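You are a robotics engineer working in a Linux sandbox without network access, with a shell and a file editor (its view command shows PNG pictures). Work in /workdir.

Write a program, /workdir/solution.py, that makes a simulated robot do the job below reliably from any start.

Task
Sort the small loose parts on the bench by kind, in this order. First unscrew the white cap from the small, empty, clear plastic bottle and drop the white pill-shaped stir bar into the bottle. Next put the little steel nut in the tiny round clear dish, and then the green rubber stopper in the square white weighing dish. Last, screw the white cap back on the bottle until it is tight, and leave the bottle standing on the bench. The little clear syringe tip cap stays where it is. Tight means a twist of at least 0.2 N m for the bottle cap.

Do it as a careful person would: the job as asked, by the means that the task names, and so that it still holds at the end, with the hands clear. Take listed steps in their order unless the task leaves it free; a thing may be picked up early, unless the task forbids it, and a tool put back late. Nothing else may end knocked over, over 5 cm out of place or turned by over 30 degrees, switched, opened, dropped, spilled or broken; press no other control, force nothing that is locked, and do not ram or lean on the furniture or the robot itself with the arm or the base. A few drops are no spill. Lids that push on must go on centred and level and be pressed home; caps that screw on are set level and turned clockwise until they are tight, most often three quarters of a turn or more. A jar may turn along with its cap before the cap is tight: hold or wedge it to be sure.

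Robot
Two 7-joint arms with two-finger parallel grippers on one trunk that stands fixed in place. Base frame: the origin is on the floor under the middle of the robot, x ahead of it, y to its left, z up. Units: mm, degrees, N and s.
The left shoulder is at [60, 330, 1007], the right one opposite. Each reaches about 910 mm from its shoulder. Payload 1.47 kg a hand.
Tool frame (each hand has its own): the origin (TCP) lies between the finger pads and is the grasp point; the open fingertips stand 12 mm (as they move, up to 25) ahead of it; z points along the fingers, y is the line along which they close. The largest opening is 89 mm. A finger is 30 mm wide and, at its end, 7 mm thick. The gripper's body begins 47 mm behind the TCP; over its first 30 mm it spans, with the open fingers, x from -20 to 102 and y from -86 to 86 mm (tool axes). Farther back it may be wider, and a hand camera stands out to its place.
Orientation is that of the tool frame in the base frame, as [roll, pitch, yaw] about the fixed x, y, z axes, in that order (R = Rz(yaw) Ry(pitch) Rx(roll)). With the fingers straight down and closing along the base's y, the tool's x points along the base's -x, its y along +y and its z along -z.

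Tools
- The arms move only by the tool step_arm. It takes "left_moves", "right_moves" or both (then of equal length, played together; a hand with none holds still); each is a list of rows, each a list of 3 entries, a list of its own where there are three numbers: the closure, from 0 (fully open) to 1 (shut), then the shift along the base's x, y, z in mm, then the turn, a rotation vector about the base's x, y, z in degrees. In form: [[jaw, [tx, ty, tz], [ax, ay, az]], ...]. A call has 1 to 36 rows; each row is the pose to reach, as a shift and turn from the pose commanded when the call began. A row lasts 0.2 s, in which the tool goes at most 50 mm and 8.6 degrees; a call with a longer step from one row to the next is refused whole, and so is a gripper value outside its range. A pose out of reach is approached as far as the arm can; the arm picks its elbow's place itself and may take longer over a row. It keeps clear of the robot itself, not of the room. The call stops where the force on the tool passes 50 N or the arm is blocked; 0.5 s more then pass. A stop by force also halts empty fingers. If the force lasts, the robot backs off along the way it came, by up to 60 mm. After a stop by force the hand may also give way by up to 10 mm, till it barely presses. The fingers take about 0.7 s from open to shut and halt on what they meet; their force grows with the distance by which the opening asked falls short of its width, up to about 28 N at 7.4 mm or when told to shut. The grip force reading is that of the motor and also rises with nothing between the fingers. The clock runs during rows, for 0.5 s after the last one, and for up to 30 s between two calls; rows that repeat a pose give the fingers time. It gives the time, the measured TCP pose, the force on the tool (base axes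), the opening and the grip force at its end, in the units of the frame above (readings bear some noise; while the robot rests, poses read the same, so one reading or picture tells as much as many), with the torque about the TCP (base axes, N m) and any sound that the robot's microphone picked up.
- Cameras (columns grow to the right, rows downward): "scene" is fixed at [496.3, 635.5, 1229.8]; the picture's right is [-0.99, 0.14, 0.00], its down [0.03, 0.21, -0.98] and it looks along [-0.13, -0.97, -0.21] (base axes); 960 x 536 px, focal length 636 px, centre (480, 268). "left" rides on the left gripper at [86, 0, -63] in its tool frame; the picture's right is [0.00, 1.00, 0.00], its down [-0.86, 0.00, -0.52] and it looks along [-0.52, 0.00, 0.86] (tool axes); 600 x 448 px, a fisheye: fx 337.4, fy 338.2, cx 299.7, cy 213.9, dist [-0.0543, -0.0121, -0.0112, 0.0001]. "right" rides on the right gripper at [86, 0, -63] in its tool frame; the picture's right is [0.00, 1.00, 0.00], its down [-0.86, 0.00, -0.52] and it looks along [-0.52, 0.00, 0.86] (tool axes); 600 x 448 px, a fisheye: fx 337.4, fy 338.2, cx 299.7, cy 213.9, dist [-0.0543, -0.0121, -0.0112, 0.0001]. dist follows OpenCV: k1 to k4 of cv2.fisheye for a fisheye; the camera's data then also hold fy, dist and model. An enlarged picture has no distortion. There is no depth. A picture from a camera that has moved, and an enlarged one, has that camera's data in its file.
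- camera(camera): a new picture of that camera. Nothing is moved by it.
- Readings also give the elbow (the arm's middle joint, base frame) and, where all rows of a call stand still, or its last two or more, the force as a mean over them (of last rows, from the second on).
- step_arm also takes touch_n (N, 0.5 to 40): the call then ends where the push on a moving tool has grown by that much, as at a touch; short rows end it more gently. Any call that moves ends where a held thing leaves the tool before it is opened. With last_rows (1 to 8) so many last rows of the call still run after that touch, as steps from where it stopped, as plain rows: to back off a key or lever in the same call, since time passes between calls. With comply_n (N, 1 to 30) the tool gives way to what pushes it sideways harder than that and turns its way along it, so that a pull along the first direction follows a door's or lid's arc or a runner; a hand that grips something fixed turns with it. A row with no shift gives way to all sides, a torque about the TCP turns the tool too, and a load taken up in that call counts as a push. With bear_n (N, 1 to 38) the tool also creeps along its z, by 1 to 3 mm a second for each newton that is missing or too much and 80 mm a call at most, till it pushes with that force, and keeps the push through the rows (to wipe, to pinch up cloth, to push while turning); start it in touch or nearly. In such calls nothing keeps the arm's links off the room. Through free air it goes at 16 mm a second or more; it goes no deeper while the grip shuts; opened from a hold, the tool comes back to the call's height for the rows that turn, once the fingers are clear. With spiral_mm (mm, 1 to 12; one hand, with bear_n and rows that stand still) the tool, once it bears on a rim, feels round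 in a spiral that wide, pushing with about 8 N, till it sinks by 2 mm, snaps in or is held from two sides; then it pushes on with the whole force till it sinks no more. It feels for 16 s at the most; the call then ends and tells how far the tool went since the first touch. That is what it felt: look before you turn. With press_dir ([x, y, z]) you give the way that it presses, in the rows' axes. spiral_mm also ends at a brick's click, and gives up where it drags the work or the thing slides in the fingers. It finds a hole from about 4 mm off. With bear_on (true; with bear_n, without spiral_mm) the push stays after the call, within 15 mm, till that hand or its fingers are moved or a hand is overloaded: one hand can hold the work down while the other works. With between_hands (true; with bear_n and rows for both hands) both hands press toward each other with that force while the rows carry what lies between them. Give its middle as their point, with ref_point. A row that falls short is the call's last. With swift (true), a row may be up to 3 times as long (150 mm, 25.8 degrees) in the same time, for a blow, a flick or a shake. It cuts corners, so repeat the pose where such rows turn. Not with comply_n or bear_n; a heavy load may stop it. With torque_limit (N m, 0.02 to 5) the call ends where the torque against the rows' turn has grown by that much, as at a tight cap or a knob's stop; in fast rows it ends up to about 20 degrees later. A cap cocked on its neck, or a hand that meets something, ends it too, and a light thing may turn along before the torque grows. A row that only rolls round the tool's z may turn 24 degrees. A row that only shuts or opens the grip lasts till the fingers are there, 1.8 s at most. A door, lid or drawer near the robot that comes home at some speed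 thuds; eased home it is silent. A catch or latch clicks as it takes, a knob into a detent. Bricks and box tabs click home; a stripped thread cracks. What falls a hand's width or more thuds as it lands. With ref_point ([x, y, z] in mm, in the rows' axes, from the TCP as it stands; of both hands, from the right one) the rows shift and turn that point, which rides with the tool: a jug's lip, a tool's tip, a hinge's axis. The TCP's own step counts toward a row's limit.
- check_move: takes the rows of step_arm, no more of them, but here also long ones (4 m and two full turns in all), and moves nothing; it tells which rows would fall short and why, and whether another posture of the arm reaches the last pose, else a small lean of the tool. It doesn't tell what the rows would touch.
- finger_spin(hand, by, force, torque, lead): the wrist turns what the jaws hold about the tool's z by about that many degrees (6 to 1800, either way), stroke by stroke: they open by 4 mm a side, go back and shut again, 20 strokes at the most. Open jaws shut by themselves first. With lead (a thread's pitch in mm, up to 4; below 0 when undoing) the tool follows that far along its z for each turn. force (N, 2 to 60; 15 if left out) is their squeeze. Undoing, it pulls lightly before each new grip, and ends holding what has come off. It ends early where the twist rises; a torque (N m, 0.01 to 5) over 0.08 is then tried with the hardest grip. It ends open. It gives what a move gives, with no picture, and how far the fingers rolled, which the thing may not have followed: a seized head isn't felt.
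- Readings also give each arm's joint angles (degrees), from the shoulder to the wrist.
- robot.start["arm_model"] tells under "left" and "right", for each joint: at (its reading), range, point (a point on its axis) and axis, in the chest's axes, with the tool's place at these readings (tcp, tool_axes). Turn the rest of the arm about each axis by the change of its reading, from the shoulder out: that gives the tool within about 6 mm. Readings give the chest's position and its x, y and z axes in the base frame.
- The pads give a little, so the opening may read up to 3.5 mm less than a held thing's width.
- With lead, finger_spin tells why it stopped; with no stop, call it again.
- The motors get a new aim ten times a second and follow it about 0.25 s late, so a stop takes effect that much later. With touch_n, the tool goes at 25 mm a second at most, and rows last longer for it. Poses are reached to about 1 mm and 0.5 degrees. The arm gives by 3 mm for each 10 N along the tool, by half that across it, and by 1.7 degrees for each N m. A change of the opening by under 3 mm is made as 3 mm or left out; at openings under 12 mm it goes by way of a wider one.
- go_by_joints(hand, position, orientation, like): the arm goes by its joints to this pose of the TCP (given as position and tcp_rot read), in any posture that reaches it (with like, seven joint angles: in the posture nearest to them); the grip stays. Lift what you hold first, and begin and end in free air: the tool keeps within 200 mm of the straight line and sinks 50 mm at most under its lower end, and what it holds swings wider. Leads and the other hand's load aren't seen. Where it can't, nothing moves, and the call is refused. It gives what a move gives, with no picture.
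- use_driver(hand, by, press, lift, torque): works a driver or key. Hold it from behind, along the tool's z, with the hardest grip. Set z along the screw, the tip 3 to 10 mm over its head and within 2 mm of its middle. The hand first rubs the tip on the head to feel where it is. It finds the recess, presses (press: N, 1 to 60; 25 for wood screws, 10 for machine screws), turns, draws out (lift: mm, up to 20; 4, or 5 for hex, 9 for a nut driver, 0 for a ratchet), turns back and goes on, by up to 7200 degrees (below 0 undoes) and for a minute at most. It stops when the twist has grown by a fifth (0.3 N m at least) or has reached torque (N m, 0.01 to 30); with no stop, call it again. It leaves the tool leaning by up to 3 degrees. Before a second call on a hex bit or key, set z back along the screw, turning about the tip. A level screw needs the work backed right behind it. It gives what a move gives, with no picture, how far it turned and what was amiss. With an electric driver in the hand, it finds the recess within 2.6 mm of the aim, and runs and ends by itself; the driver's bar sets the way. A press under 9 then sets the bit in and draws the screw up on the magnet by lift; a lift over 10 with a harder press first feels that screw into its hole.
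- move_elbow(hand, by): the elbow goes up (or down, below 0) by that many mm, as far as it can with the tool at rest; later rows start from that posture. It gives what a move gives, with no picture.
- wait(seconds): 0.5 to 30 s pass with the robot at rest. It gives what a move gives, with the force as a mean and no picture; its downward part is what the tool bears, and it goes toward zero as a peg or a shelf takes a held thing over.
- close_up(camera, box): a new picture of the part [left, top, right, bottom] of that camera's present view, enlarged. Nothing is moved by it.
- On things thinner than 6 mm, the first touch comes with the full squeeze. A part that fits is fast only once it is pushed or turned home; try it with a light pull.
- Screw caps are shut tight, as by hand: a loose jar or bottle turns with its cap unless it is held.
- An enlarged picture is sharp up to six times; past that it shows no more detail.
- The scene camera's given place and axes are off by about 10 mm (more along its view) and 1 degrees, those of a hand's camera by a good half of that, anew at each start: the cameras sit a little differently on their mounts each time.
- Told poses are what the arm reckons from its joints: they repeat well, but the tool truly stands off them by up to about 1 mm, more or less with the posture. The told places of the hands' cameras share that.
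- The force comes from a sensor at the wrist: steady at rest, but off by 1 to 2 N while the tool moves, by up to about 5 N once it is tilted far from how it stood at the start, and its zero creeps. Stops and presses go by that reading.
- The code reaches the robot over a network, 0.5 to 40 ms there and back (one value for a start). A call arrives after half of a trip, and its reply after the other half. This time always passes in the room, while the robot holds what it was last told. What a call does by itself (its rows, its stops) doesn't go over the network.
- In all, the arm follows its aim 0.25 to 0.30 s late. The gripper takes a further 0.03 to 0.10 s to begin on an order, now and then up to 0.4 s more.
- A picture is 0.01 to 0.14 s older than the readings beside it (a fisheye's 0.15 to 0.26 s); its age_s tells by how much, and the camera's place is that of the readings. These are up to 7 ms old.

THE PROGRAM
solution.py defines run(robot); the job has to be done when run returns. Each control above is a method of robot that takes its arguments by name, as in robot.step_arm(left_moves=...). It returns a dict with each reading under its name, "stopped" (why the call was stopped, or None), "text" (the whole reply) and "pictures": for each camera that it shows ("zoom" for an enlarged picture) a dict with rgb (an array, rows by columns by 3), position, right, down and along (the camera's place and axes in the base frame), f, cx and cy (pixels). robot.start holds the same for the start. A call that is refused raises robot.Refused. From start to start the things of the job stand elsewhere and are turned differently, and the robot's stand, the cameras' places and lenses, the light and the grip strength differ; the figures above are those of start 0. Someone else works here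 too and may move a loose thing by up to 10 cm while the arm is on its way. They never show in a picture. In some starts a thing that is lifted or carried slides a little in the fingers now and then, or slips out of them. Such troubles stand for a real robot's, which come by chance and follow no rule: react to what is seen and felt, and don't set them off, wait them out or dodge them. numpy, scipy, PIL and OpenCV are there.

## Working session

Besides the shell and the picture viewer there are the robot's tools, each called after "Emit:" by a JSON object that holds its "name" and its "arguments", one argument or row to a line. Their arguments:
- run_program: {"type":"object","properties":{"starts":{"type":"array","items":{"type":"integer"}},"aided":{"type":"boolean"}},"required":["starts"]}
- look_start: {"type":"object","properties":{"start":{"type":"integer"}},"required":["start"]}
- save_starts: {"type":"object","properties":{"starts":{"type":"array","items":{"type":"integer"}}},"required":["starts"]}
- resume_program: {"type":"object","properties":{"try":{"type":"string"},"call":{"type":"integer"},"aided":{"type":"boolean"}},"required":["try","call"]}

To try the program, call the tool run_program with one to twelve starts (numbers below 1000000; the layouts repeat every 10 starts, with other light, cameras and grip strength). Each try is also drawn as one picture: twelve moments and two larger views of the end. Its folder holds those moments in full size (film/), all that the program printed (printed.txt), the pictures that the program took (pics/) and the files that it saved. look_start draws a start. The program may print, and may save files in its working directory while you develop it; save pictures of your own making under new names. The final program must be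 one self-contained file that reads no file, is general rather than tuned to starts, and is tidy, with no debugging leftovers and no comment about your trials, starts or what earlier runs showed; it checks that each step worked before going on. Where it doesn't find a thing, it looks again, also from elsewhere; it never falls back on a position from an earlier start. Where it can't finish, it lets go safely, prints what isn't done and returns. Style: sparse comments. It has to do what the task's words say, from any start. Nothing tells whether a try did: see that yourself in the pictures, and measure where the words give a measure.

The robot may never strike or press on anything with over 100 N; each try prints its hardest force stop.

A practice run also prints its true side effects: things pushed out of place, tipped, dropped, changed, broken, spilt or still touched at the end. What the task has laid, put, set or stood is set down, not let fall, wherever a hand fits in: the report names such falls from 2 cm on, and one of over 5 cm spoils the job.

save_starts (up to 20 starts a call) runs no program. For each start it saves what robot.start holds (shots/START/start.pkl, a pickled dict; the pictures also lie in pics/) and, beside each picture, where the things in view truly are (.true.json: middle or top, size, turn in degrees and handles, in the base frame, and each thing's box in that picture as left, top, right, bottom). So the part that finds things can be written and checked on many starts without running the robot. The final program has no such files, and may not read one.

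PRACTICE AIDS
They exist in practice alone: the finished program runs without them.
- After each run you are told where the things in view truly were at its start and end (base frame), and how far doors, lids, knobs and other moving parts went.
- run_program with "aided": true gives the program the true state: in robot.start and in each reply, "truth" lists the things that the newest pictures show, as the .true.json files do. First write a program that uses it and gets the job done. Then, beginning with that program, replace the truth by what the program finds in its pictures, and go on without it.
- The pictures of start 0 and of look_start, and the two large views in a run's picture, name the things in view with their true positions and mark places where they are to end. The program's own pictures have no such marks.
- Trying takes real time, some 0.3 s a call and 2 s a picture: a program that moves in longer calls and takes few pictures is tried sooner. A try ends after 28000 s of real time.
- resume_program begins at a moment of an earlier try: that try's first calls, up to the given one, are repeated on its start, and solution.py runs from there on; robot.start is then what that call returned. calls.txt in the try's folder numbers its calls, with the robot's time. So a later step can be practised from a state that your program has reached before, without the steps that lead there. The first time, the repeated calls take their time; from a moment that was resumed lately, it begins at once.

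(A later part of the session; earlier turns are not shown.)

```bash
cd /workdir && cat src/g_job.py src/z_debug.py
```

```text
# The least score at which a sighting counts, and the height to look at.
SURE = {"capped": (0.36, 100), "bottle": (0.33, 95), "cap": (0.36, 15), "bar": (0.44, 4), "nut": (0.38, 4), "dish": (0.38, 5),
        "tray": (0.54, 26), "stopper": (0.5, 20)}
# Fingertips' least height over the bench when letting go, the floor's height, and the radius that counts as inside.
TARGETS = {"dish": (8.5, 1, 17), "tray": (8, 4, 30), None: (1, 0, 0)}
HOLD_JOINTS = {True: (50, 30, 12, 105, -125, 55, 140), False: (30, 36, -12, 104, 140, 61, -150)}
UPRIGHT_JOINTS = (20, -15, 0, 105, 0, 90, -90)
CAP_GRIP = BENCH + 122
STROKE = 60
TIGHT = 0.33


class Job:
    def __init__(self, robot):
        self.robot, self.state = robot, dict(robot.start)
        self.hands = self.left, self.right = [Hand(robot, self.state, name) for name in ("left", "right")]
        self.bench, self.leads = Bench(), {}
        self.things = self.bench.things
        self.heading = None  # of the left hand while it lies sideways for the bottle

    # Looking

    def survey(self, kinds, height=300, places=((520, 350), (555, 210), (520, 70))):
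        """Both cameras look straight down on the bench, each from several places."""
        self.let_go_of_bottle()
        for hand in self.hands:
            self.park(hand)
        views = {hand: [] for hand in self.hands}
        for x, y in places:
            paths = {hand: hand.path(Pose(np.array([x, y - 420.0 * (hand is self.right), BENCH + height]), attitude(0, (25, 0)))) for hand in self.hands}
            play({hand: path + path[-1:] * 2 for hand, path in paths.items()})
            for hand in self.hands:
                views[hand].append(hand.picture(hand.centre - [0, 0.055 * hand.focal], 0.47 * hand.focal))
        if self.bench.clutter is None:
            for hand in self.hands:
                hand.camera_offset += camera_offset(views[hand])
        views = views[self.left] + views[self.right]
        clutter = Clutter(views) if self.bench.clutter is None else None
        self.bench.clutter = clutter or self.bench.clutter
        for kind in kinds:
            self.leads[kind] = agreed([s for view in views for s in self.scan(view, kind, view.eye, 250, 0.7)])[:4]
            if self.leads[kind]:
                self.things[kind] = self.leads[kind].pop(0)
                if clutter and self.things[kind].score > SURE[kind][0] / 2:
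                    clutter.forget(self.things[kind].xy, BULK[kind][0][0] * 1.3 + 10)

    def scan(self, view, kind, centre, half, step):
        grid = Grid.around(centre, half, 1.6 * step if kind == "tray" else step)
        return [s for s in sightings(view, grid, kind) if s.xy[0] > self.bench.clutter.front - 5]

    def sight(self, hand, kind, half, around=None):
        """Looks for the thing near where it should be; returns how far from there it is, or None."""
        expected = self.things[kind].xy if around is None else around
        least, height = SURE[kind]
        half += BULK[kind][0][0]
        view = hand.look(at(expected, BENCH + height), half)
        found = self.scan(view, kind, expected, half + 20, float(np.clip(half / 220, 0.3, 0.6)))
        best = max(found, key=lambda s: s.score + 0.08 * (apart(s.xy, expected) < 8), default=None)
        if best is None or best.score + 0.08 * (apart(best.xy, expected) < 8) < least:
            return None
        self.things[kind] = best
        return apart(best.xy, expected)

    def search(self, hand, kind):
        """Looks from higher up and from other sides, then at the other likely places, then over the whole bench."""
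        last = self.things.get(kind)
        if last:
            for swing in (0, 100, -100):
                if self.look_down(hand, kind, last.xy, swing, 330 if swing == 0 else 260, 190):
                    return
        for height, places in ((None, ()), (300, ((520, 350), (555, 210), (520, 70))),
                               (210, [(x, y) for x, ys in ((480, (440, 300, 160, 20)), (620, (20, 160, 300, 440))) for y in ys])):
            if height:
                self.things.pop(kind, None)
                self.survey([kind], height, places)
                self.leads[kind][:0] = [self.things[kind]] if kind in self.things else []
            while self.leads.get(kind):
                lead = self.things[kind] = self.leads[kind].pop(0)
                looker = hand if self.heading is not None else self.left if lead.xy[1] > 0 else self.right
                if lead.score > 0.15 and self.look_down(looker, kind, lead.xy, 0, 240, 60):
                    return
        raise Failed(f"the {kind} is nowhere to be seen")

    def look_down(self, hand, kind, xy, swing, height, half):
        """Looks with the camera itself straight over the place."""
        azimuth = hand.outward(xy) + swing
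        axes = attitude(azimuth, 25 * unit(azimuth))
        pose = Pose(at(xy, BENCH + height + (100 if kind in ("capped", "bottle") and height < 300 else 0)) - axes @ CAMERA_PLACE, axes)
        while not hand.reaches(pose):
            pose = Pose(pose.position - at(10 * unit(hand.outward(xy)), 0), axes)
        self.travel(hand, raised(pose, max(0, BENCH + TRAVEL + TIP - pose.position[2])))
        return self.sight(hand, kind, half, xy) is not None

    # Moving

    def rise(self, hand):
        return [hand.hover(hand.tips, TRAVEL, hand.azimuth)] if hand.tips[2] < BENCH + TRAVEL - 5 else []

    def park(self, hand):
        if apart(hand.aim.position, hand.home.position) > 5:
            hand.move(*self.rise(hand), *self.detour(hand, hand.home.position), hand.home, settle=0)

    def detour(self, hand, goal):
        """The right hand comes to a held bottle from the side, and leaves it so, to pass the left hand's camera."""
        if self.heading is None or hand is self.left:
            return []
        bottle = self.left.aim.position[:2] + 8 * unit(self.heading)
        if (apart(hand.tips, bottle) < 40) == (apart(goal, bottle) < 40):
            return []
        return [hand.hover(bottle + 110 * unit(self.heading - 85), TRAVEL, self.heading + STROKE / 2)]

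    def travel(self, hand, pose, **options):
        other = self.hands[hand is self.left]
        if hand is self.left:
            self.let_go_of_bottle()
        if not (other is self.left and self.heading is not None):
            self.park(other)
        hand.move(*self.rise(hand), *self.detour(hand, pose.position), pose, **options)

    def approach(self, hand, kind, plan, gap=None):
        """Comes down to just over the planned pose, looking twice on the way; returns that pose, corrected."""
        for _ in range(5):
            pose = plan(None).pose
            if pose is None:
                raise Retry(f"the {kind} is out of the {hand.name} hand's reach")
            azimuth = azimuth_and_lean(pose.axes)[0]
            self.travel(hand, hand.hover(self.things[kind].xy, TRAVEL, azimuth), gap=gap)
            moved = self.sight(hand, kind, 110)
            if moved is None:
                self.search(hand, kind)
            elif moved < 12 and (pose := plan([azimuth]).pose):
                hand.move(raised(pose, 50), step=30)
                moved = self.sight(hand, kind, 30)
                if moved is not None and moved < 8 and (pose := plan([azimuth]).pose):
                    return pose
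        raise Retry(f"no steady sight of the {kind}")

    def pick(self, hand, kind):
        pose = self.approach(hand, kind, lambda azimuths: self.bench.grasp(hand, kind, azimuths), GRIPS[kind, self.things[kind].pose].opening)
        seen = self.things[kind]
        grip = GRIPS[kind, seen.pose]
        hand.move(raised(pose, 30), gap=grip.opening, settle=0)
        if grip.tips:
            hand.move(pose, touch_n=3)
        else:
            hand.move(raised(pose, 10), step=10, settle=0)
            hand.feel(raised(pose, -4), touch_n=2)
            if hand.aim.position[2] > pose.position[2] + 3:
                raise Retry(f"the fingers landed on the {kind}")
            hand.move(raised(hand.aim, 0.7), settle=0)
        hand.set_gap(0)
        if not grip.widths[0] < hand.gap < grip.widths[1]:
            raise Retry(f"the fingers missed the {kind}")
        position, axes = hand.aim
        middle = axes.T @ (at(seen.xy, BENCH + grip.middle) - position) * [1, 0, 1]
        hand.load = Load(kind, hand.gap, middle, axes[2], axes.T @ at(unit(seen.turn), 0), grip.middle)
        del self.things[kind]

    def set_down(self, hand, target, xy=None):
        """Lowers the load into a dish or onto the bench, and lets go."""
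        load, (least, floor, _) = hand.load, TARGETS[target]
        tips = max(least, floor + load.under - (TIP - load.middle[2]))

        def plan(azimuths):
            return self.bench.release(hand, load, self.things[target].xy if target else xy, tips, [target], azimuths)

        if target:
            pose = self.approach(hand, target, plan)
        elif pose := plan(None).pose:
            self.travel(hand, hand.hover(xy, TRAVEL, azimuth_and_lean(pose.axes)[0]))
        else:
            raise Retry(f"no room for the {load.kind}")
        hand.move(raised(pose, 16), step=30, settle=0)
        hand.feel(raised(pose, -4 if tips > least else 0), touch_n=2)
        self.things[load.kind] = Sighting(1, (hand.aim.position + hand.aim.axes @ load.middle)[:2])
        hand.set_gap(max(load.width + 9, 20))
        hand.move(raised(hand.aim, 12), raised(hand.aim, 65), step=12)

    def recover(self):
        """Opens and lifts the hands after a mishap, and notes where a lost load may lie."""
        for hand in self.hands:
            if hand.load and hand.gap > 0.6 * hand.load.width:
                continue
            if hand.load:
                self.things[hand.load.kind] = Sighting(0, hand.tips[:2])
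            if hand is self.right or self.heading is None:
                hand.set_gap(max(hand.gap + 9, 20) if hand.gap < 75 else FULL_GAP)
                if self.rise(hand):
                    hand.feel(raised(hand.aim, 30), *self.rise(hand), step=25)

    def attempt(self, step, *args):
        for _ in range(6):
            try:
                return step(*args)
            except Retry as mishap:
                print(f"{mishap}; trying again")
                self.recover()
        raise Failed("too many tries")

    # The parts

    def carrier(self, kind, target):
        """The hand that holds the thing already, or else the one best placed to fetch it."""
        for hand in self.hands:
            if hand.load and hand.load.kind == kind:
                return hand
        if kind not in self.things:
            self.search(self.left, kind)

        def cost(hand):
            return self.bench.grasp(hand, kind).cost + (5 if not self.serves(hand, target) else max(0, apart(self.things[target].xy, hand.shoulder) - 620) / 400)

        hand = min(self.hands, key=cost)
        self.pick(hand, kind)
        return hand

    def serves(self, hand, target):
        return apart(self.things[target].xy, hand.shoulder) < (830 if target == "bottle" else 780)

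    def fetch(self, kind, target):
        """Returns a hand that holds the thing and reaches the target, handing it over by way of the bench if need be."""
        if target not in self.things:
            self.search(self.right, target)
        hand = self.carrier(kind, target)
        if not self.serves(hand, target):
            self.set_down(hand, None, self.bench.free_spot(hand.tips[:2], self.hands))
            hand = self.carrier(kind, target)
        return hand

    def put(self, kind, target):
        hand = self.fetch(kind, target)
        self.set_down(hand, target)
        if self.sight(hand, kind, 45) is None:
            self.search(hand, kind)
        if apart(self.things[kind].xy, self.things[target].xy) > TARGETS[target][2]:
            raise Retry(f"the {kind} is not in the {target}")

    def drop_bar(self):
        hand = self.fetch("bar", "bottle")
        load = hand.load
        along = load.along * -np.sign(load.along[0])
        lean = np.clip(65 + np.degrees(np.arcsin(-along[2])), 45, 80)
        end = load.middle + 8 * along

        def over_neck(back, height):
            xy = self.things["bottle"].xy
            heading = hand.outward(xy)
            axes = attitude(heading, lean * unit(heading))
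            return Pose(at(xy - back * unit(heading), BENCH + RIM + height) - axes @ end, axes)

        for _ in range(4):
            self.travel(hand, over_neck(65, 60))
            moved = self.sight(hand, "bottle", 45)
            if moved is None:
                self.search(hand, "bottle")
            elif moved < 12:
                break
        else:
            raise Retry("no steady sight of the bottle")
        hand.move(over_neck(0, 45), over_neck(0, 16))
        hand.move(over_neck(0, 0.5), touch_n=2)
        hand.set_gap(22)
        hand.move(raised(hand.aim, 50), settle=0)
        bottle = self.things["bottle"].xy
        if self.look_down(hand, "bar", bottle, 0, 260, 130) and apart(self.things["bar"].xy, bottle) > 33:
            raise Retry("the bar fell beside the bottle")
        self.things.pop("bar", None)

    # The cap

    def hold_bottle(self, kind):
        """The left hand comes down beside the bottle, lying nearly flat, and grips its body."""
        left = self.left
        if self.heading is not None and self.bench.lane:
            return
        if kind not in self.things:
            self.search(self.right, kind)
        self.let_go_of_bottle()
        self.park(self.right)
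        left.move(*self.rise(left), left.hover((left.tips[:2] + [400, 150]) / 2, 230, -60), gap=FULL_GAP, settle=0)
        for pose in self.bench.hold_poses(left, self.right, kind):
            heading = azimuth_and_lean(pose.axes)[0]
            try:
                left.change_posture(raised(pose, 190), HOLD_JOINTS[wrap(heading - left.outward(pose.position)) > 0])
                self.heading = heading
                break
            except self.robot.Refused:
                continue
        else:
            raise Failed("the left hand cannot get at the bottle")
        left.move(raised(pose, 110))
        moved = self.sight(left, kind, 40)
        if moved is None or moved > 12:
            self.let_go_of_bottle()
            if moved is None:
                self.search(self.right, kind)
            raise Retry("the bottle has moved")
        xy = self.things[kind].xy
        pose = hold_pose(xy, heading)
        left.move(raised(pose, 95), settle=0)
        left.move(pose, touch_n=5)
        left.set_gap(0)
        if not 55 < left.gap < 64:
            raise Retry("the left hand missed the bottle")
        self.bench.lane = [(xy - back * unit(heading), radius, height)
                           for back, radius, height in ((40, 80, 75), (70, 30, 185), (110, 60, 120), (190, 55, 140), (270, 55, 160), (350, 60, 220))]

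    def let_go_of_bottle(self):
        if self.heading is not None:
            self.park(self.right)
            self.left.set_gap(FULL_GAP)
            self.left.feel(Pose(at(self.left.aim.position, BENCH + 244), self.left.aim.axes), step=30)
            self.left.change_posture(Pose(np.array([400.0, 200, 1170]), attitude(-90)), UPRIGHT_JOINTS)
            self.heading, self.bench.lane = None, []

    def over_bottle(self, kind, azimuth, gap=None):
        """Brings the right hand over the held bottle; returns the bottle's axis."""
        self.travel(self.right, self.right.hover(self.things[kind].xy, TRAVEL + 15 * (kind == "bottle"), azimuth), gap=gap)
        held = self.things[kind]
        moved = self.sight(self.right, kind, 12)
        if moved is None or moved > 7:
            self.things[kind] = held
        return self.things[kind].xy

    def regrip(self, xy, height, azimuth):
        right = self.right
        right.set_gap(44)
        right.move(Pose(at(xy, height), right.aim.axes), Pose(at(xy, height), attitude(azimuth)), settle=0)
        right.set_gap(0)
        if not 30 < right.gap < 35:
            raise Retry("the fingers missed the cap")

    def unscrew(self):
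        right = self.right
        if "capped" in self.things or "bottle" not in self.things:
            self.hold_bottle("capped")
            first, last = self.heading - STROKE / 2, self.heading + STROKE / 2
            xy = self.over_bottle("capped", first, 48)
            right.move(Pose(at(xy, CAP_GRIP), attitude(first)), touch_n=4)
            for stroke in range(14):
                height = CAP_GRIP + 0.5 * min(stroke, 6)
                self.regrip(xy, height, first)
                right.move(Pose(at(xy, height + 0.5), attitude(last)), settle=0)
                if stroke >= 5 and stroke % 2:
                    if not right.feel(raised(right.aim, 24), touch_n=4) and right.gap > 30:
                        break
            else:
                raise Failed("the cap does not come off")
            self.things["bottle"] = self.things.pop("capped")
            right.load = Load("cap", right.gap, np.array([0, 0, CAP_GRIP - BENCH - 105]), -UP, np.array([1.0, 0, 0]), 14)
        if right.load:
            self.set_down(right, None, self.bench.free_spot(self.things["bottle"].xy, [right]))
        self.let_go_of_bottle()

    def screw_on(self):
        right = self.right
        self.hold_bottle("bottle")
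        first, last = self.heading + STROKE / 2, self.heading - STROKE / 2
        if not right.load:
            self.pick(right, "cap")
        seat = BENCH + 94.5 + right.load.under + right.load.middle[2]
        xy = self.over_bottle("bottle", first) - (attitude(first) @ right.load.middle)[:2]
        right.move(Pose(at(xy, seat + 26), attitude(first)), step=20)
        right.feel(Pose(at(xy, seat - 3), attitude(first)), touch_n=3)
        if right.aim.position[2] > seat + 9:
            right.feel(right.aim, settle=2, bear_n=6, spiral_mm=5)
        if right.aim.position[2] > seat + 9:
            raise Retry("the cap does not sit on the neck")
        xy, turned = right.aim.position[:2], 0
        for _ in range(9):
            stopped = right.feel(Pose(right.aim.position, attitude(last)), bear_n=4, torque_limit=0.15)
            turned += wrap(first - right.azimuth)
            if stopped:
                break
            self.regrip(xy, CAP_GRIP + max(0, 2 - turned / 120), first)
        else:
            raise Retry("the thread does not take")
        self.regrip(xy, CAP_GRIP, first)
        slack = right.twist
        for _ in range(28):
            right.move(Pose(right.aim.position, attitude(right.azimuth - 2)))
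            if right.twist - slack > TIGHT:
                break
        else:
            raise Retry("the cap does not get tight")
        right.set_gap(50)
        right.move(raised(right.aim, 30), settle=0)
        self.let_go_of_bottle()

    def run(self):
        play({hand: hand.path(Pose(np.array([380.0, 380.0 * hand.side, 1220]), hand.aim.axes), hand.home) for hand in self.hands})
        self.survey(["capped", "bar", "nut", "dish", "stopper", "tray"])
        self.attempt(self.unscrew)
        self.attempt(self.drop_bar)
        self.attempt(self.put, "nut", "dish")
        self.attempt(self.put, "stopper", "tray")
        self.attempt(self.screw_on)


def run(robot):
    Job(robot).run()


# ---------- development only ----------
import pickle, time, traceback, functools
_LOG, _TXT, _TR, _CTX = [], [], {}, []
_N = {'capped':'bottle cap','bottle':'plastic bottle','cap':'bottle cap','bar':'magnetic stir bar','nut':'steel nut','dish':'small clear dish','stopper':'rubber stopper','tray':'weighing dish'}
class _Spy:
    def __init__(self, r): self._r, self.start, self.Refused, self.clock = r, r.start, r.Refused, 0; self.note(r.start)
    def note(self, rep):
        self.clock = rep.get('clock', self.clock)
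        for t in rep.get('truth', []) or []:
            if t['name'] in _N.values() or t['name'] == 'syringe tip cap':
                o = _TR.get(t['name']); _TR[t['name']] = t
                if o and np.linalg.norm(np.subtract(o['centre'], t['centre'])) > 1.8: _TXT.append(f"        ~ {t['name']} {t['centre']} yaw {t['yaw']} tilt {t['tilt']}")
    def __getattr__(self, n):
        def f(**k):
            rep = getattr(self._r, n)(**k)
            if n == 'close_up':
                p = rep['pictures']['zoom']
                _LOG.append(dict({a: b for a, b in p.items() if a != 'rgb'}, png=cv2.imencode('.png', p['rgb'][..., ::-1])[1], h=k['camera'], gap=self.state[k['camera'] + '_finger_gap'], tag=_CTX[-1] if _CTX else '', ctx='/'.join(_CTX), clock=self.clock))
            else:
                for h in ('left', 'right'):
                    if h + '_moves' in k or k.get('hand') == h:
                        az, ln = azimuth_and_lean(Rotation.from_euler('xyz', rep[h + '_tcp_rot'], degrees=True).as_matrix())
                        ex = [l for l in rep['text'].split('\n') if l and not l.startswith(('left', 'right', 'chest', 'clock', 'stopped'))]
                        _TXT.append(f"    {self.n} t{rep['clock']} {n[:2]} {h[0]} {rep[h+'_position']} az{az:.0f} ln{np.linalg.norm(ln):.0f} g{rep[h+'_finger_gap']} F{rep[h+'_wrist_force']} Tz{rep[h+'_torque'][2]} {({a:b for a,b in k.items() if 'moves' not in a} or '') if n=='step_arm' else ''} {(rep['stopped'] or '')[:130]} {ex or ''}")
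            self.note(rep); self.n += 1
            if n == 'close_up': _LOG[-1]['truth'] = dict(_TR)
            return rep
        return f
    n = 1
def _wrap(name):
    f = getattr(Job, name)
    @functools.wraps(f)
    def g(self, *a, **k):
        lab = name + '(' + ','.join(x.name[0] if isinstance(x, Hand) else x for x in a if isinstance(x, (str, Hand))) + ')'
        if name != 'sight': _TXT.append(lab)
        _CTX.append(name)
        try:
            if name == 'sight': exp = self.things[a[1]].xy if len(a) < 4 else a[3]
            r = f(self, *a, **k)
            if name == 'sight':
                s = self.things.get(a[1]); t = _TR.get(_N[a[1]]); _LOG[-1].update(name=a[1], half=a[2], exp=exp, res=r, seen=tuple(s) if s else None, off=a[0].camera_offset)
                _TXT.append(f"  #{len(_LOG)-1} {lab} half {a[2]} -> " + ('NONE' if r is None else f"moved {r:.1f} score {s.score:.2f} {s.xy.round(1)} {s.pose} turn {s.turn:.0f}" + (f" err {(s.xy - t['centre'][:2]).round(1)}" if t else '')))
            if name == 'survey':
                _TXT.append('  ' + ' '.join(f"{q}:{s.score:.2f}{s.xy.round()}/{self.leads[q][0].score if self.leads.get(q) else 0:.2f}" for q, s in self.things.items()) + f' front {self.bench.clutter.front} cam {self.left.camera_offset.round(1)} {self.right.camera_offset.round(1)}')
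            return r
        except Retry as e:
            if not getattr(e, 'seen', 0): e.seen = 1; _TXT.append(f'!!! {e}')
            raise
        finally: _CTX.pop()
    setattr(Job, name, g)
for _n in ('survey', 'sight', 'search', 'pick', 'set_down', 'put', 'drop_bar', 'hold_bottle', 'over_bottle', 'unscrew', 'screw_on', 'recover', 'right_cap', 'tighten'):
    if hasattr(Job, _n): _wrap(_n)
_init = Job.__init__
def _i(self, robot): _init(self, robot); robot.state = self.state
Job.__init__ = _i
_run = run
def run(robot):
    t0 = time.time()
    try: _run(_Spy(robot))
    except Exception as e: _TXT.append(traceback.format_exc()); print('EXC', repr(e)[:200])
    finally:
        _TXT.append(f'real {time.time()-t0:.0f}')
        open('trace.txt', 'w').write('\n'.join(_TXT) + '\n'); pickle.dump(dict(views=_LOG, truth=_TR), open('log.pkl', 'wb'))
```

Emit:
{"name": "run_program", "arguments": {
  "starts": [0,2,3,7],
  "aided": true
}}

```text
start 0: the program ran to its end; ended at 273 s after 165 calls; force stops 0; side effects: none; picture: runs/013_start0/film.png
truly, at the start (base frame, mm): plastic bottle middle [449.0, -271.0, 954.0], turned 160.0 degrees; magnetic stir bar middle [540.0, -90.0, 904.0], turned -4.0 degrees; steel nut middle [561.0, 76.0, 902.0], turned 168.0 degrees; small clear dish middle [500.0, 31.0, 903.0], turned -115.0 degrees; rubber stopper middle [597.0, -102.0, 918.0], turned 109.0 degrees; weighing dish middle [511.0, -171.0, 913.0], turned -82.0 degrees; bottle cap middle [449.0, -271.0, 1002.0], turned 160.0 degrees; tube cap middle [491.0, 310.0, 993.0], turned -110.0 degrees; syringe tip cap middle [540.0, 128.0, 908.0], turned -90.0 degrees; sample tube middle [491.0, 310.0, 948.0], turned -110.0 degrees
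truly, at the end (base frame, mm): plastic bottle middle [449.0, -270.0, 954.0], turned 160.0 degrees; magnetic stir bar middle [436.0, -275.0, 908.0], turned -151.0 degrees; steel nut middle [500.0, 32.0, 906.0], turned 167.0 degrees; small clear dish middle [500.0, 31.0, 903.0], turned -115.0 degrees; rubber stopper middle [510.0, -170.0, 922.0], turned 116.0 degrees; weighing dish middle [511.0, -171.0, 913.0], turned -82.0 degrees; tube cap middle [491.0, 310.0, 993.0], turned -110.0 degrees; sample tube middle [491.0, 310.0, 948.0], turned -110.0 degrees; syringe tip cap middle [540.0, 128.0, 908.0], turned -90.0 degrees; bottle cap middle [449.0, -270.0, 1002.0], turned -172.0 degrees; tweezers arm middle [465.0, -580.0, 905.0], turned to -0.0 degrees (shut 0.0, open 3.0); tweezers middle [465.0, -588.0, 901.0], turned -92.0 degrees; glass beaker middle [558.0, 363.0, 945.0], turned -115.0 degrees; run key middle [664.0, 221.0, 945.0], slid to -0.0 (shut 0.0, open 2.0); stop key middle [664.0, 245.0, 945.0], slid to -0.0 (shut 0.0, open 2.0); volume key middle [664.0, 269.0, 945.0], slid to -0.0 (shut 0.0, open 2.0)
truly, parts that move: tweezers arm turns from 0 (shut) to 3 (open) degrees: -0 at the start, -0 to -0 on the way, -0 at the end; rate key slides from 0 (shut) to 2 (open) mm: -0 at the start, -0 to -0 on the way, -0 at the end; volume key slides from 0 (shut) to 2 (open) mm: -0 at the start, -0 to -0 on the way, -0 at the end; stop key slides from 0 (shut) to 2 (open) mm: -0 at the start, -0 to -0 on the way, -0 at the end; run key slides from 0 (shut) to 2 (open) mm: -0 at the start, -0 to -0 on the way, -0 at the end; microtube lid turns from 0 (shut) to 130 (open) degrees: -0 at the start, -0 to -0 on the way, -0 at the end; microtube lid turns from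 0 (shut) to 130 (open) degrees: -0 at the start, -0 to -0 on the way, -0 at the end; microtube lid turns from 0 (shut) to 130 (open) degrees: -0 at the start, -0 to -0 on the way, -0 at the end

start 2: the program ran to its end; ended at 255 s after 167 calls; force stops 0; side effects: stir bar is still touched; picture: runs/013_start2/film.png
truly, at the start (base frame, mm): plastic bottle middle [604.0, -112.0, 954.0], turned -5.0 degrees; magnetic stir bar middle [439.0, 166.0, 904.0], turned 100.0 degrees; steel nut middle [418.0, 68.0, 902.0], turned -177.0 degrees; small clear dish middle [575.0, 42.0, 903.0], turned 86.0 degrees; rubber stopper middle [574.0, -21.0, 918.0], turned 108.0 degrees; weighing dish middle [581.0, -223.0, 913.0], turned 13.0 degrees; bottle cap middle [604.0, -112.0, 1002.0], turned -5.0 degrees; tube cap middle [491.0, 310.0, 993.0], turned -110.0 degrees; microtube lid middle [712.0, -197.0, 1009.0], turned to -0.0 degrees (shut 0.0, open 130.0); microtube lid middle [714.0, -218.0, 1009.0], turned to -0.0 degrees (shut 0.0, open 130.0); microtube lid middle [715.0, -238.0, 1009.0], turned to -0.0 degrees (shut 0.0, open 130.0); microtube middle [712.0, -197.0, 989.0], turned -12.0 degrees; microtube middle [714.0, -218.0, 989.0], turned -5.0 degrees; microtube middle [715.0, -238.0, 989.0], turned 2.0 degrees; microtube middle [729.0, -196.0, 989.0], turned 9.0 degrees; microtube middle [731.0, -217.0, 989.0], turned 16.0 degrees
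truly, at the end (base frame, mm): plastic bottle middle [605.0, -113.0, 954.0], turned -7.0 degrees; magnetic stir bar middle [553.0, -132.0, 1114.0], turned 22.0 degrees; steel nut middle [418.0, 68.0, 902.0], turned -177.0 degrees; small clear dish middle [575.0, 42.0, 903.0], turned 86.0 degrees; rubber stopper middle [574.0, -21.0, 918.0], turned 108.0 degrees; weighing dish middle [581.0, -223.0, 913.0], turned 13.0 degrees; tube cap middle [491.0, 310.0, 993.0], turned -110.0 degrees; microtube lid middle [712.0, -197.0, 1009.0], turned to -0.0 degrees (shut 0.0, open 130.0); microtube lid middle [714.0, -218.0, 1009.0], turned to -0.0 degrees (shut 0.0, open 130.0); microtube middle [712.0, -197.0, 989.0], turned -12.0 degrees; microtube lid middle [729.0, -196.0, 1009.0], turned to -0.0 degrees (shut 0.0, open 130.0); microtube lid middle [715.0, -238.0, 1009.0], turned to -0.0 degrees (shut 0.0, open 130.0); microtube middle [714.0, -218.0, 989.0], turned -5.0 degrees; microtube lid middle [731.0, -217.0, 1009.0], turned to -0.0 degrees (shut 0.0, open 130.0); microtube middle [729.0, -196.0, 989.0], turned 9.0 degrees; microtube lid middle [746.0, -196.0, 1009.0], turned to -0.0 degrees (shut 0.0, open 130.0)
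truly, parts that move: microtube lid turns from 0 (shut) to 130 (open) degrees: -0 at the start, -0 to -0 on the way, -0 at the end; microtube lid turns from 0 (shut) to 130 (open) degrees: -0 at the start, -0 to -0 on the way, -0 at the end; microtube lid turns from 0 (shut) to 130 (open) degrees: -0 at the start, -0 to -0 on the way, -0 at the end; tweezers arm turns from 0 (shut) to 3 (open) degrees: -0 at the start, -0 to -0 on the way, -0 at the end; rate key slides from 0 (shut) to 2 (open) mm: -0 at the start, -0 to -0 on the way, -0 at the end; volume key slides from 0 (shut) to 2 (open) mm: -0 at the start, -0 to -0 on the way, -0 at the end; stop key slides from 0 (shut) to 2 (open) mm: -0 at the start, -0 to -0 on the way, -0 at the end; run key slides from 0 (shut) to 2 (open) mm: -0 at the start, -0 to -0 on the way, -0 at the end
no steady sight of the bottle; trying again
no steady sight of the bottle; trying again
no steady sight of the bottle; trying again
no steady sight of the bottle; trying again
no steady sight of the bottle; trying again
no steady sight of the bottle; trying again
EXC Failed('too many tries')

start 3: the program ran to its end; ended at 232 s after 140 calls; force stops 0; side effects: none; picture: runs/013_start3/film.png
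truly, at the start (base frame, mm): plastic bottle middle [480.0, -59.0, 954.0], turned 93.0 degrees; magnetic stir bar middle [534.0, 220.0, 904.0], turned 160.0 degrees; steel nut middle [536.0, 408.0, 902.0], turned 62.0 degrees; small clear dish middle [656.0, -34.0, 903.0], turned -123.0 degrees; rubber stopper middle [542.0, 12.0, 918.0], turned -29.0 degrees; weighing dish middle [568.0, -172.0, 913.0], turned 92.0 degrees; bottle cap middle [480.0, -59.0, 1002.0], turned 93.0 degrees; tube cap middle [541.0, 310.0, 993.0], turned -110.0 degrees; sample tube middle [541.0, 310.0, 948.0], turned -110.0 degrees; syringe tip cap middle [590.0, 128.0, 908.0], turned -90.0 degrees; glass beaker middle [608.0, 363.0, 945.0], turned -115.0 degrees
truly, at the end (base frame, mm): plastic bottle middle [481.0, -59.0, 954.0], turned 93.0 degrees; magnetic stir bar middle [498.0, 84.0, 904.0], turned -39.0 degrees; steel nut middle [536.0, 408.0, 902.0], turned 62.0 degrees; small clear dish middle [656.0, -34.0, 903.0], turned -123.0 degrees; rubber stopper middle [542.0, 12.0, 918.0], turned -29.0 degrees; weighing dish middle [568.0, -172.0, 913.0], turned 92.0 degrees; bottle cap middle [514.0, 103.0, 910.0], turned 166.0 degrees; syringe tip cap middle [590.0, 128.0, 908.0], turned -90.0 degrees; tube cap middle [541.0, 310.0, 993.0], turned -110.0 degrees; sample tube middle [541.0, 310.0, 948.0], turned -110.0 degrees; run key middle [714.0, 221.0, 945.0], slid to -0.0 (shut 0.0, open 2.0); stop key middle [714.0, 245.0, 945.0], slid to -0.0 (shut 0.0, open 2.0); volume key middle [714.0, 269.0, 945.0], slid to -0.0 (shut 0.0, open 2.0); rate key middle [714.0, 293.0, 945.0], slid to -0.0 (shut 0.0, open 2.0); glass beaker middle [608.0, 363.0, 945.0], turned -115.0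 degrees; tweezers arm middle [515.0, -580.0, 905.0], turned to -0.0 degrees (shut 0.0, open 3.0)
truly, parts that move: tweezers arm turns from 0 (shut) to 3 (open) degrees: -0 at the start, -0 to -0 on the way, -0 at the end; rate key slides from 0 (shut) to 2 (open) mm: -0 at the start, -0 to -0 on the way, -0 at the end; volume key slides from 0 (shut) to 2 (open) mm: -0 at the start, -0 to -0 on the way, -0 at the end; stop key slides from 0 (shut) to 2 (open) mm: -0 at the start, -0 to -0 on the way, -0 at the end; run key slides from 0 (shut) to 2 (open) mm: -0 at the start, -0 to -0 on the way, -0 at the end; microtube lid turns from 0 (shut) to 130 (open) degrees: -0 at the start, -0 to -0 on the way, -0 at the end; microtube lid turns from 0 (shut) to 130 (open) degrees: -0 at the start, -0 to -0 on the way, -0 at the end; microtube lid turns from 0 (shut) to 130 (open) degrees: -0 at the start, -0 to -0 on the way, -0 at the end
no steady sight of the bottle; trying again
no steady sight of the bottle; trying again
no steady sight of the bottle; trying again
the bar slipped out; trying again
the right hand fell short; trying again
the left hand fell short; trying again
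EXC Failed('too many tries')

start 7: the program ran to its end; ended at 252 s after 166 calls; force stops 0; side effects: stir bar is still touched; picture: runs/013_start7/film.png
truly, at the start (base frame, mm): plastic bottle middle [479.0, -129.0, 954.0], turned -168.0 degrees; magnetic stir bar middle [561.0, 181.0, 904.0], turned -129.0 degrees; steel nut middle [494.0, 98.0, 902.0], turned 111.0 degrees; small clear dish middle [523.0, -32.0, 903.0], turned -56.0 degrees; rubber stopper middle [536.0, 42.0, 918.0], turned 129.0 degrees; weighing dish middle [675.0, -142.0, 913.0], turned 106.0 degrees; bottle cap middle [479.0, -129.0, 1002.0], turned -168.0 degrees; tube cap middle [541.0, 310.0, 993.0], turned -110.0 degrees; sample tube middle [541.0, 310.0, 948.0], turned -110.0 degrees; syringe tip cap middle [590.0, 128.0, 908.0], turned -90.0 degrees; glass beaker middle [608.0, 363.0, 945.0], turned -115.0 degrees
truly, at the end (base frame, mm): plastic bottle middle [480.0, -129.0, 954.0], turned -168.0 degrees; magnetic stir bar middle [535.0, -171.0, 1115.0], turned -47.0 degrees; steel nut middle [494.0, 98.0, 902.0], turned 111.0 degrees; small clear dish middle [523.0, -32.0, 903.0], turned -56.0 degrees; rubber stopper middle [536.0, 42.0, 918.0], turned 129.0 degrees; weighing dish middle [675.0, -142.0, 913.0], turned 106.0 degrees; bottle cap middle [580.0, -219.0, 910.0], turned -91.0 degrees; microtube lid middle [762.0, -198.0, 1009.0], turned to -0.0 degrees (shut 0.0, open 130.0); microtube lid middle [763.0, -218.0, 1009.0], turned to -0.0 degrees (shut 0.0, open 130.0); microtube middle [762.0, -198.0, 989.0], turned -12.0 degrees; microtube lid middle [765.0, -238.0, 1009.0], turned to -0.0 degrees (shut 0.0, open 130.0);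 microtube middle [763.0, -218.0, 989.0], turned -5.0 degrees; microtube lid middle [779.0, -197.0, 1009.0], turned to -0.0 degrees (shut 0.0, open 130.0); microtube middle [765.0, -238.0, 989.0], turned 2.0 degrees; microtube lid middle [780.0, -217.0, 1009.0], turned to -0.0 degrees (shut 0.0, open 130.0); microtube middle [779.0, -197.0, 989.0], turned 9.0 degrees
truly, parts that move: tweezers arm turns from 0 (shut) to 3 (open) degrees: -0 at the start, -0 to -0 on the way, -0 at the end; rate key slides from 0 (shut) to 2 (open) mm: -0 at the start, -0 to -0 on the way, -0 at the end; volume key slides from 0 (shut) to 2 (open) mm: -0 at the start, -0 to -0 on the way, -0 at the end; stop key slides from 0 (shut) to 2 (open) mm: -0 at the start, -0 to -0 on the way, -0 at the end; run key slides from 0 (shut) to 2 (open) mm: -0 at the start, -0 to -0 on the way, -0 at the end; microtube lid turns from 0 (shut) to 130 (open) degrees: -0 at the start, -0 to -0 on the way, -0 at the end; microtube lid turns from 0 (shut) to 130 (open) degrees: -0 at the start, -0 to -0 on the way, -0 at the end; microtube lid turns from 0 (shut) to 130 (open) degrees: -0 at the start, -0 to -0 on the way, -0 at the end
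no steady sight of the bottle; trying again
no steady sight of the bottle; trying again
no steady sight of the bottle; trying again
no steady sight of the bottle; trying again
no steady sight of the bottle; trying again
no steady sight of the bottle; trying again
EXC Failed('too many tries')
```

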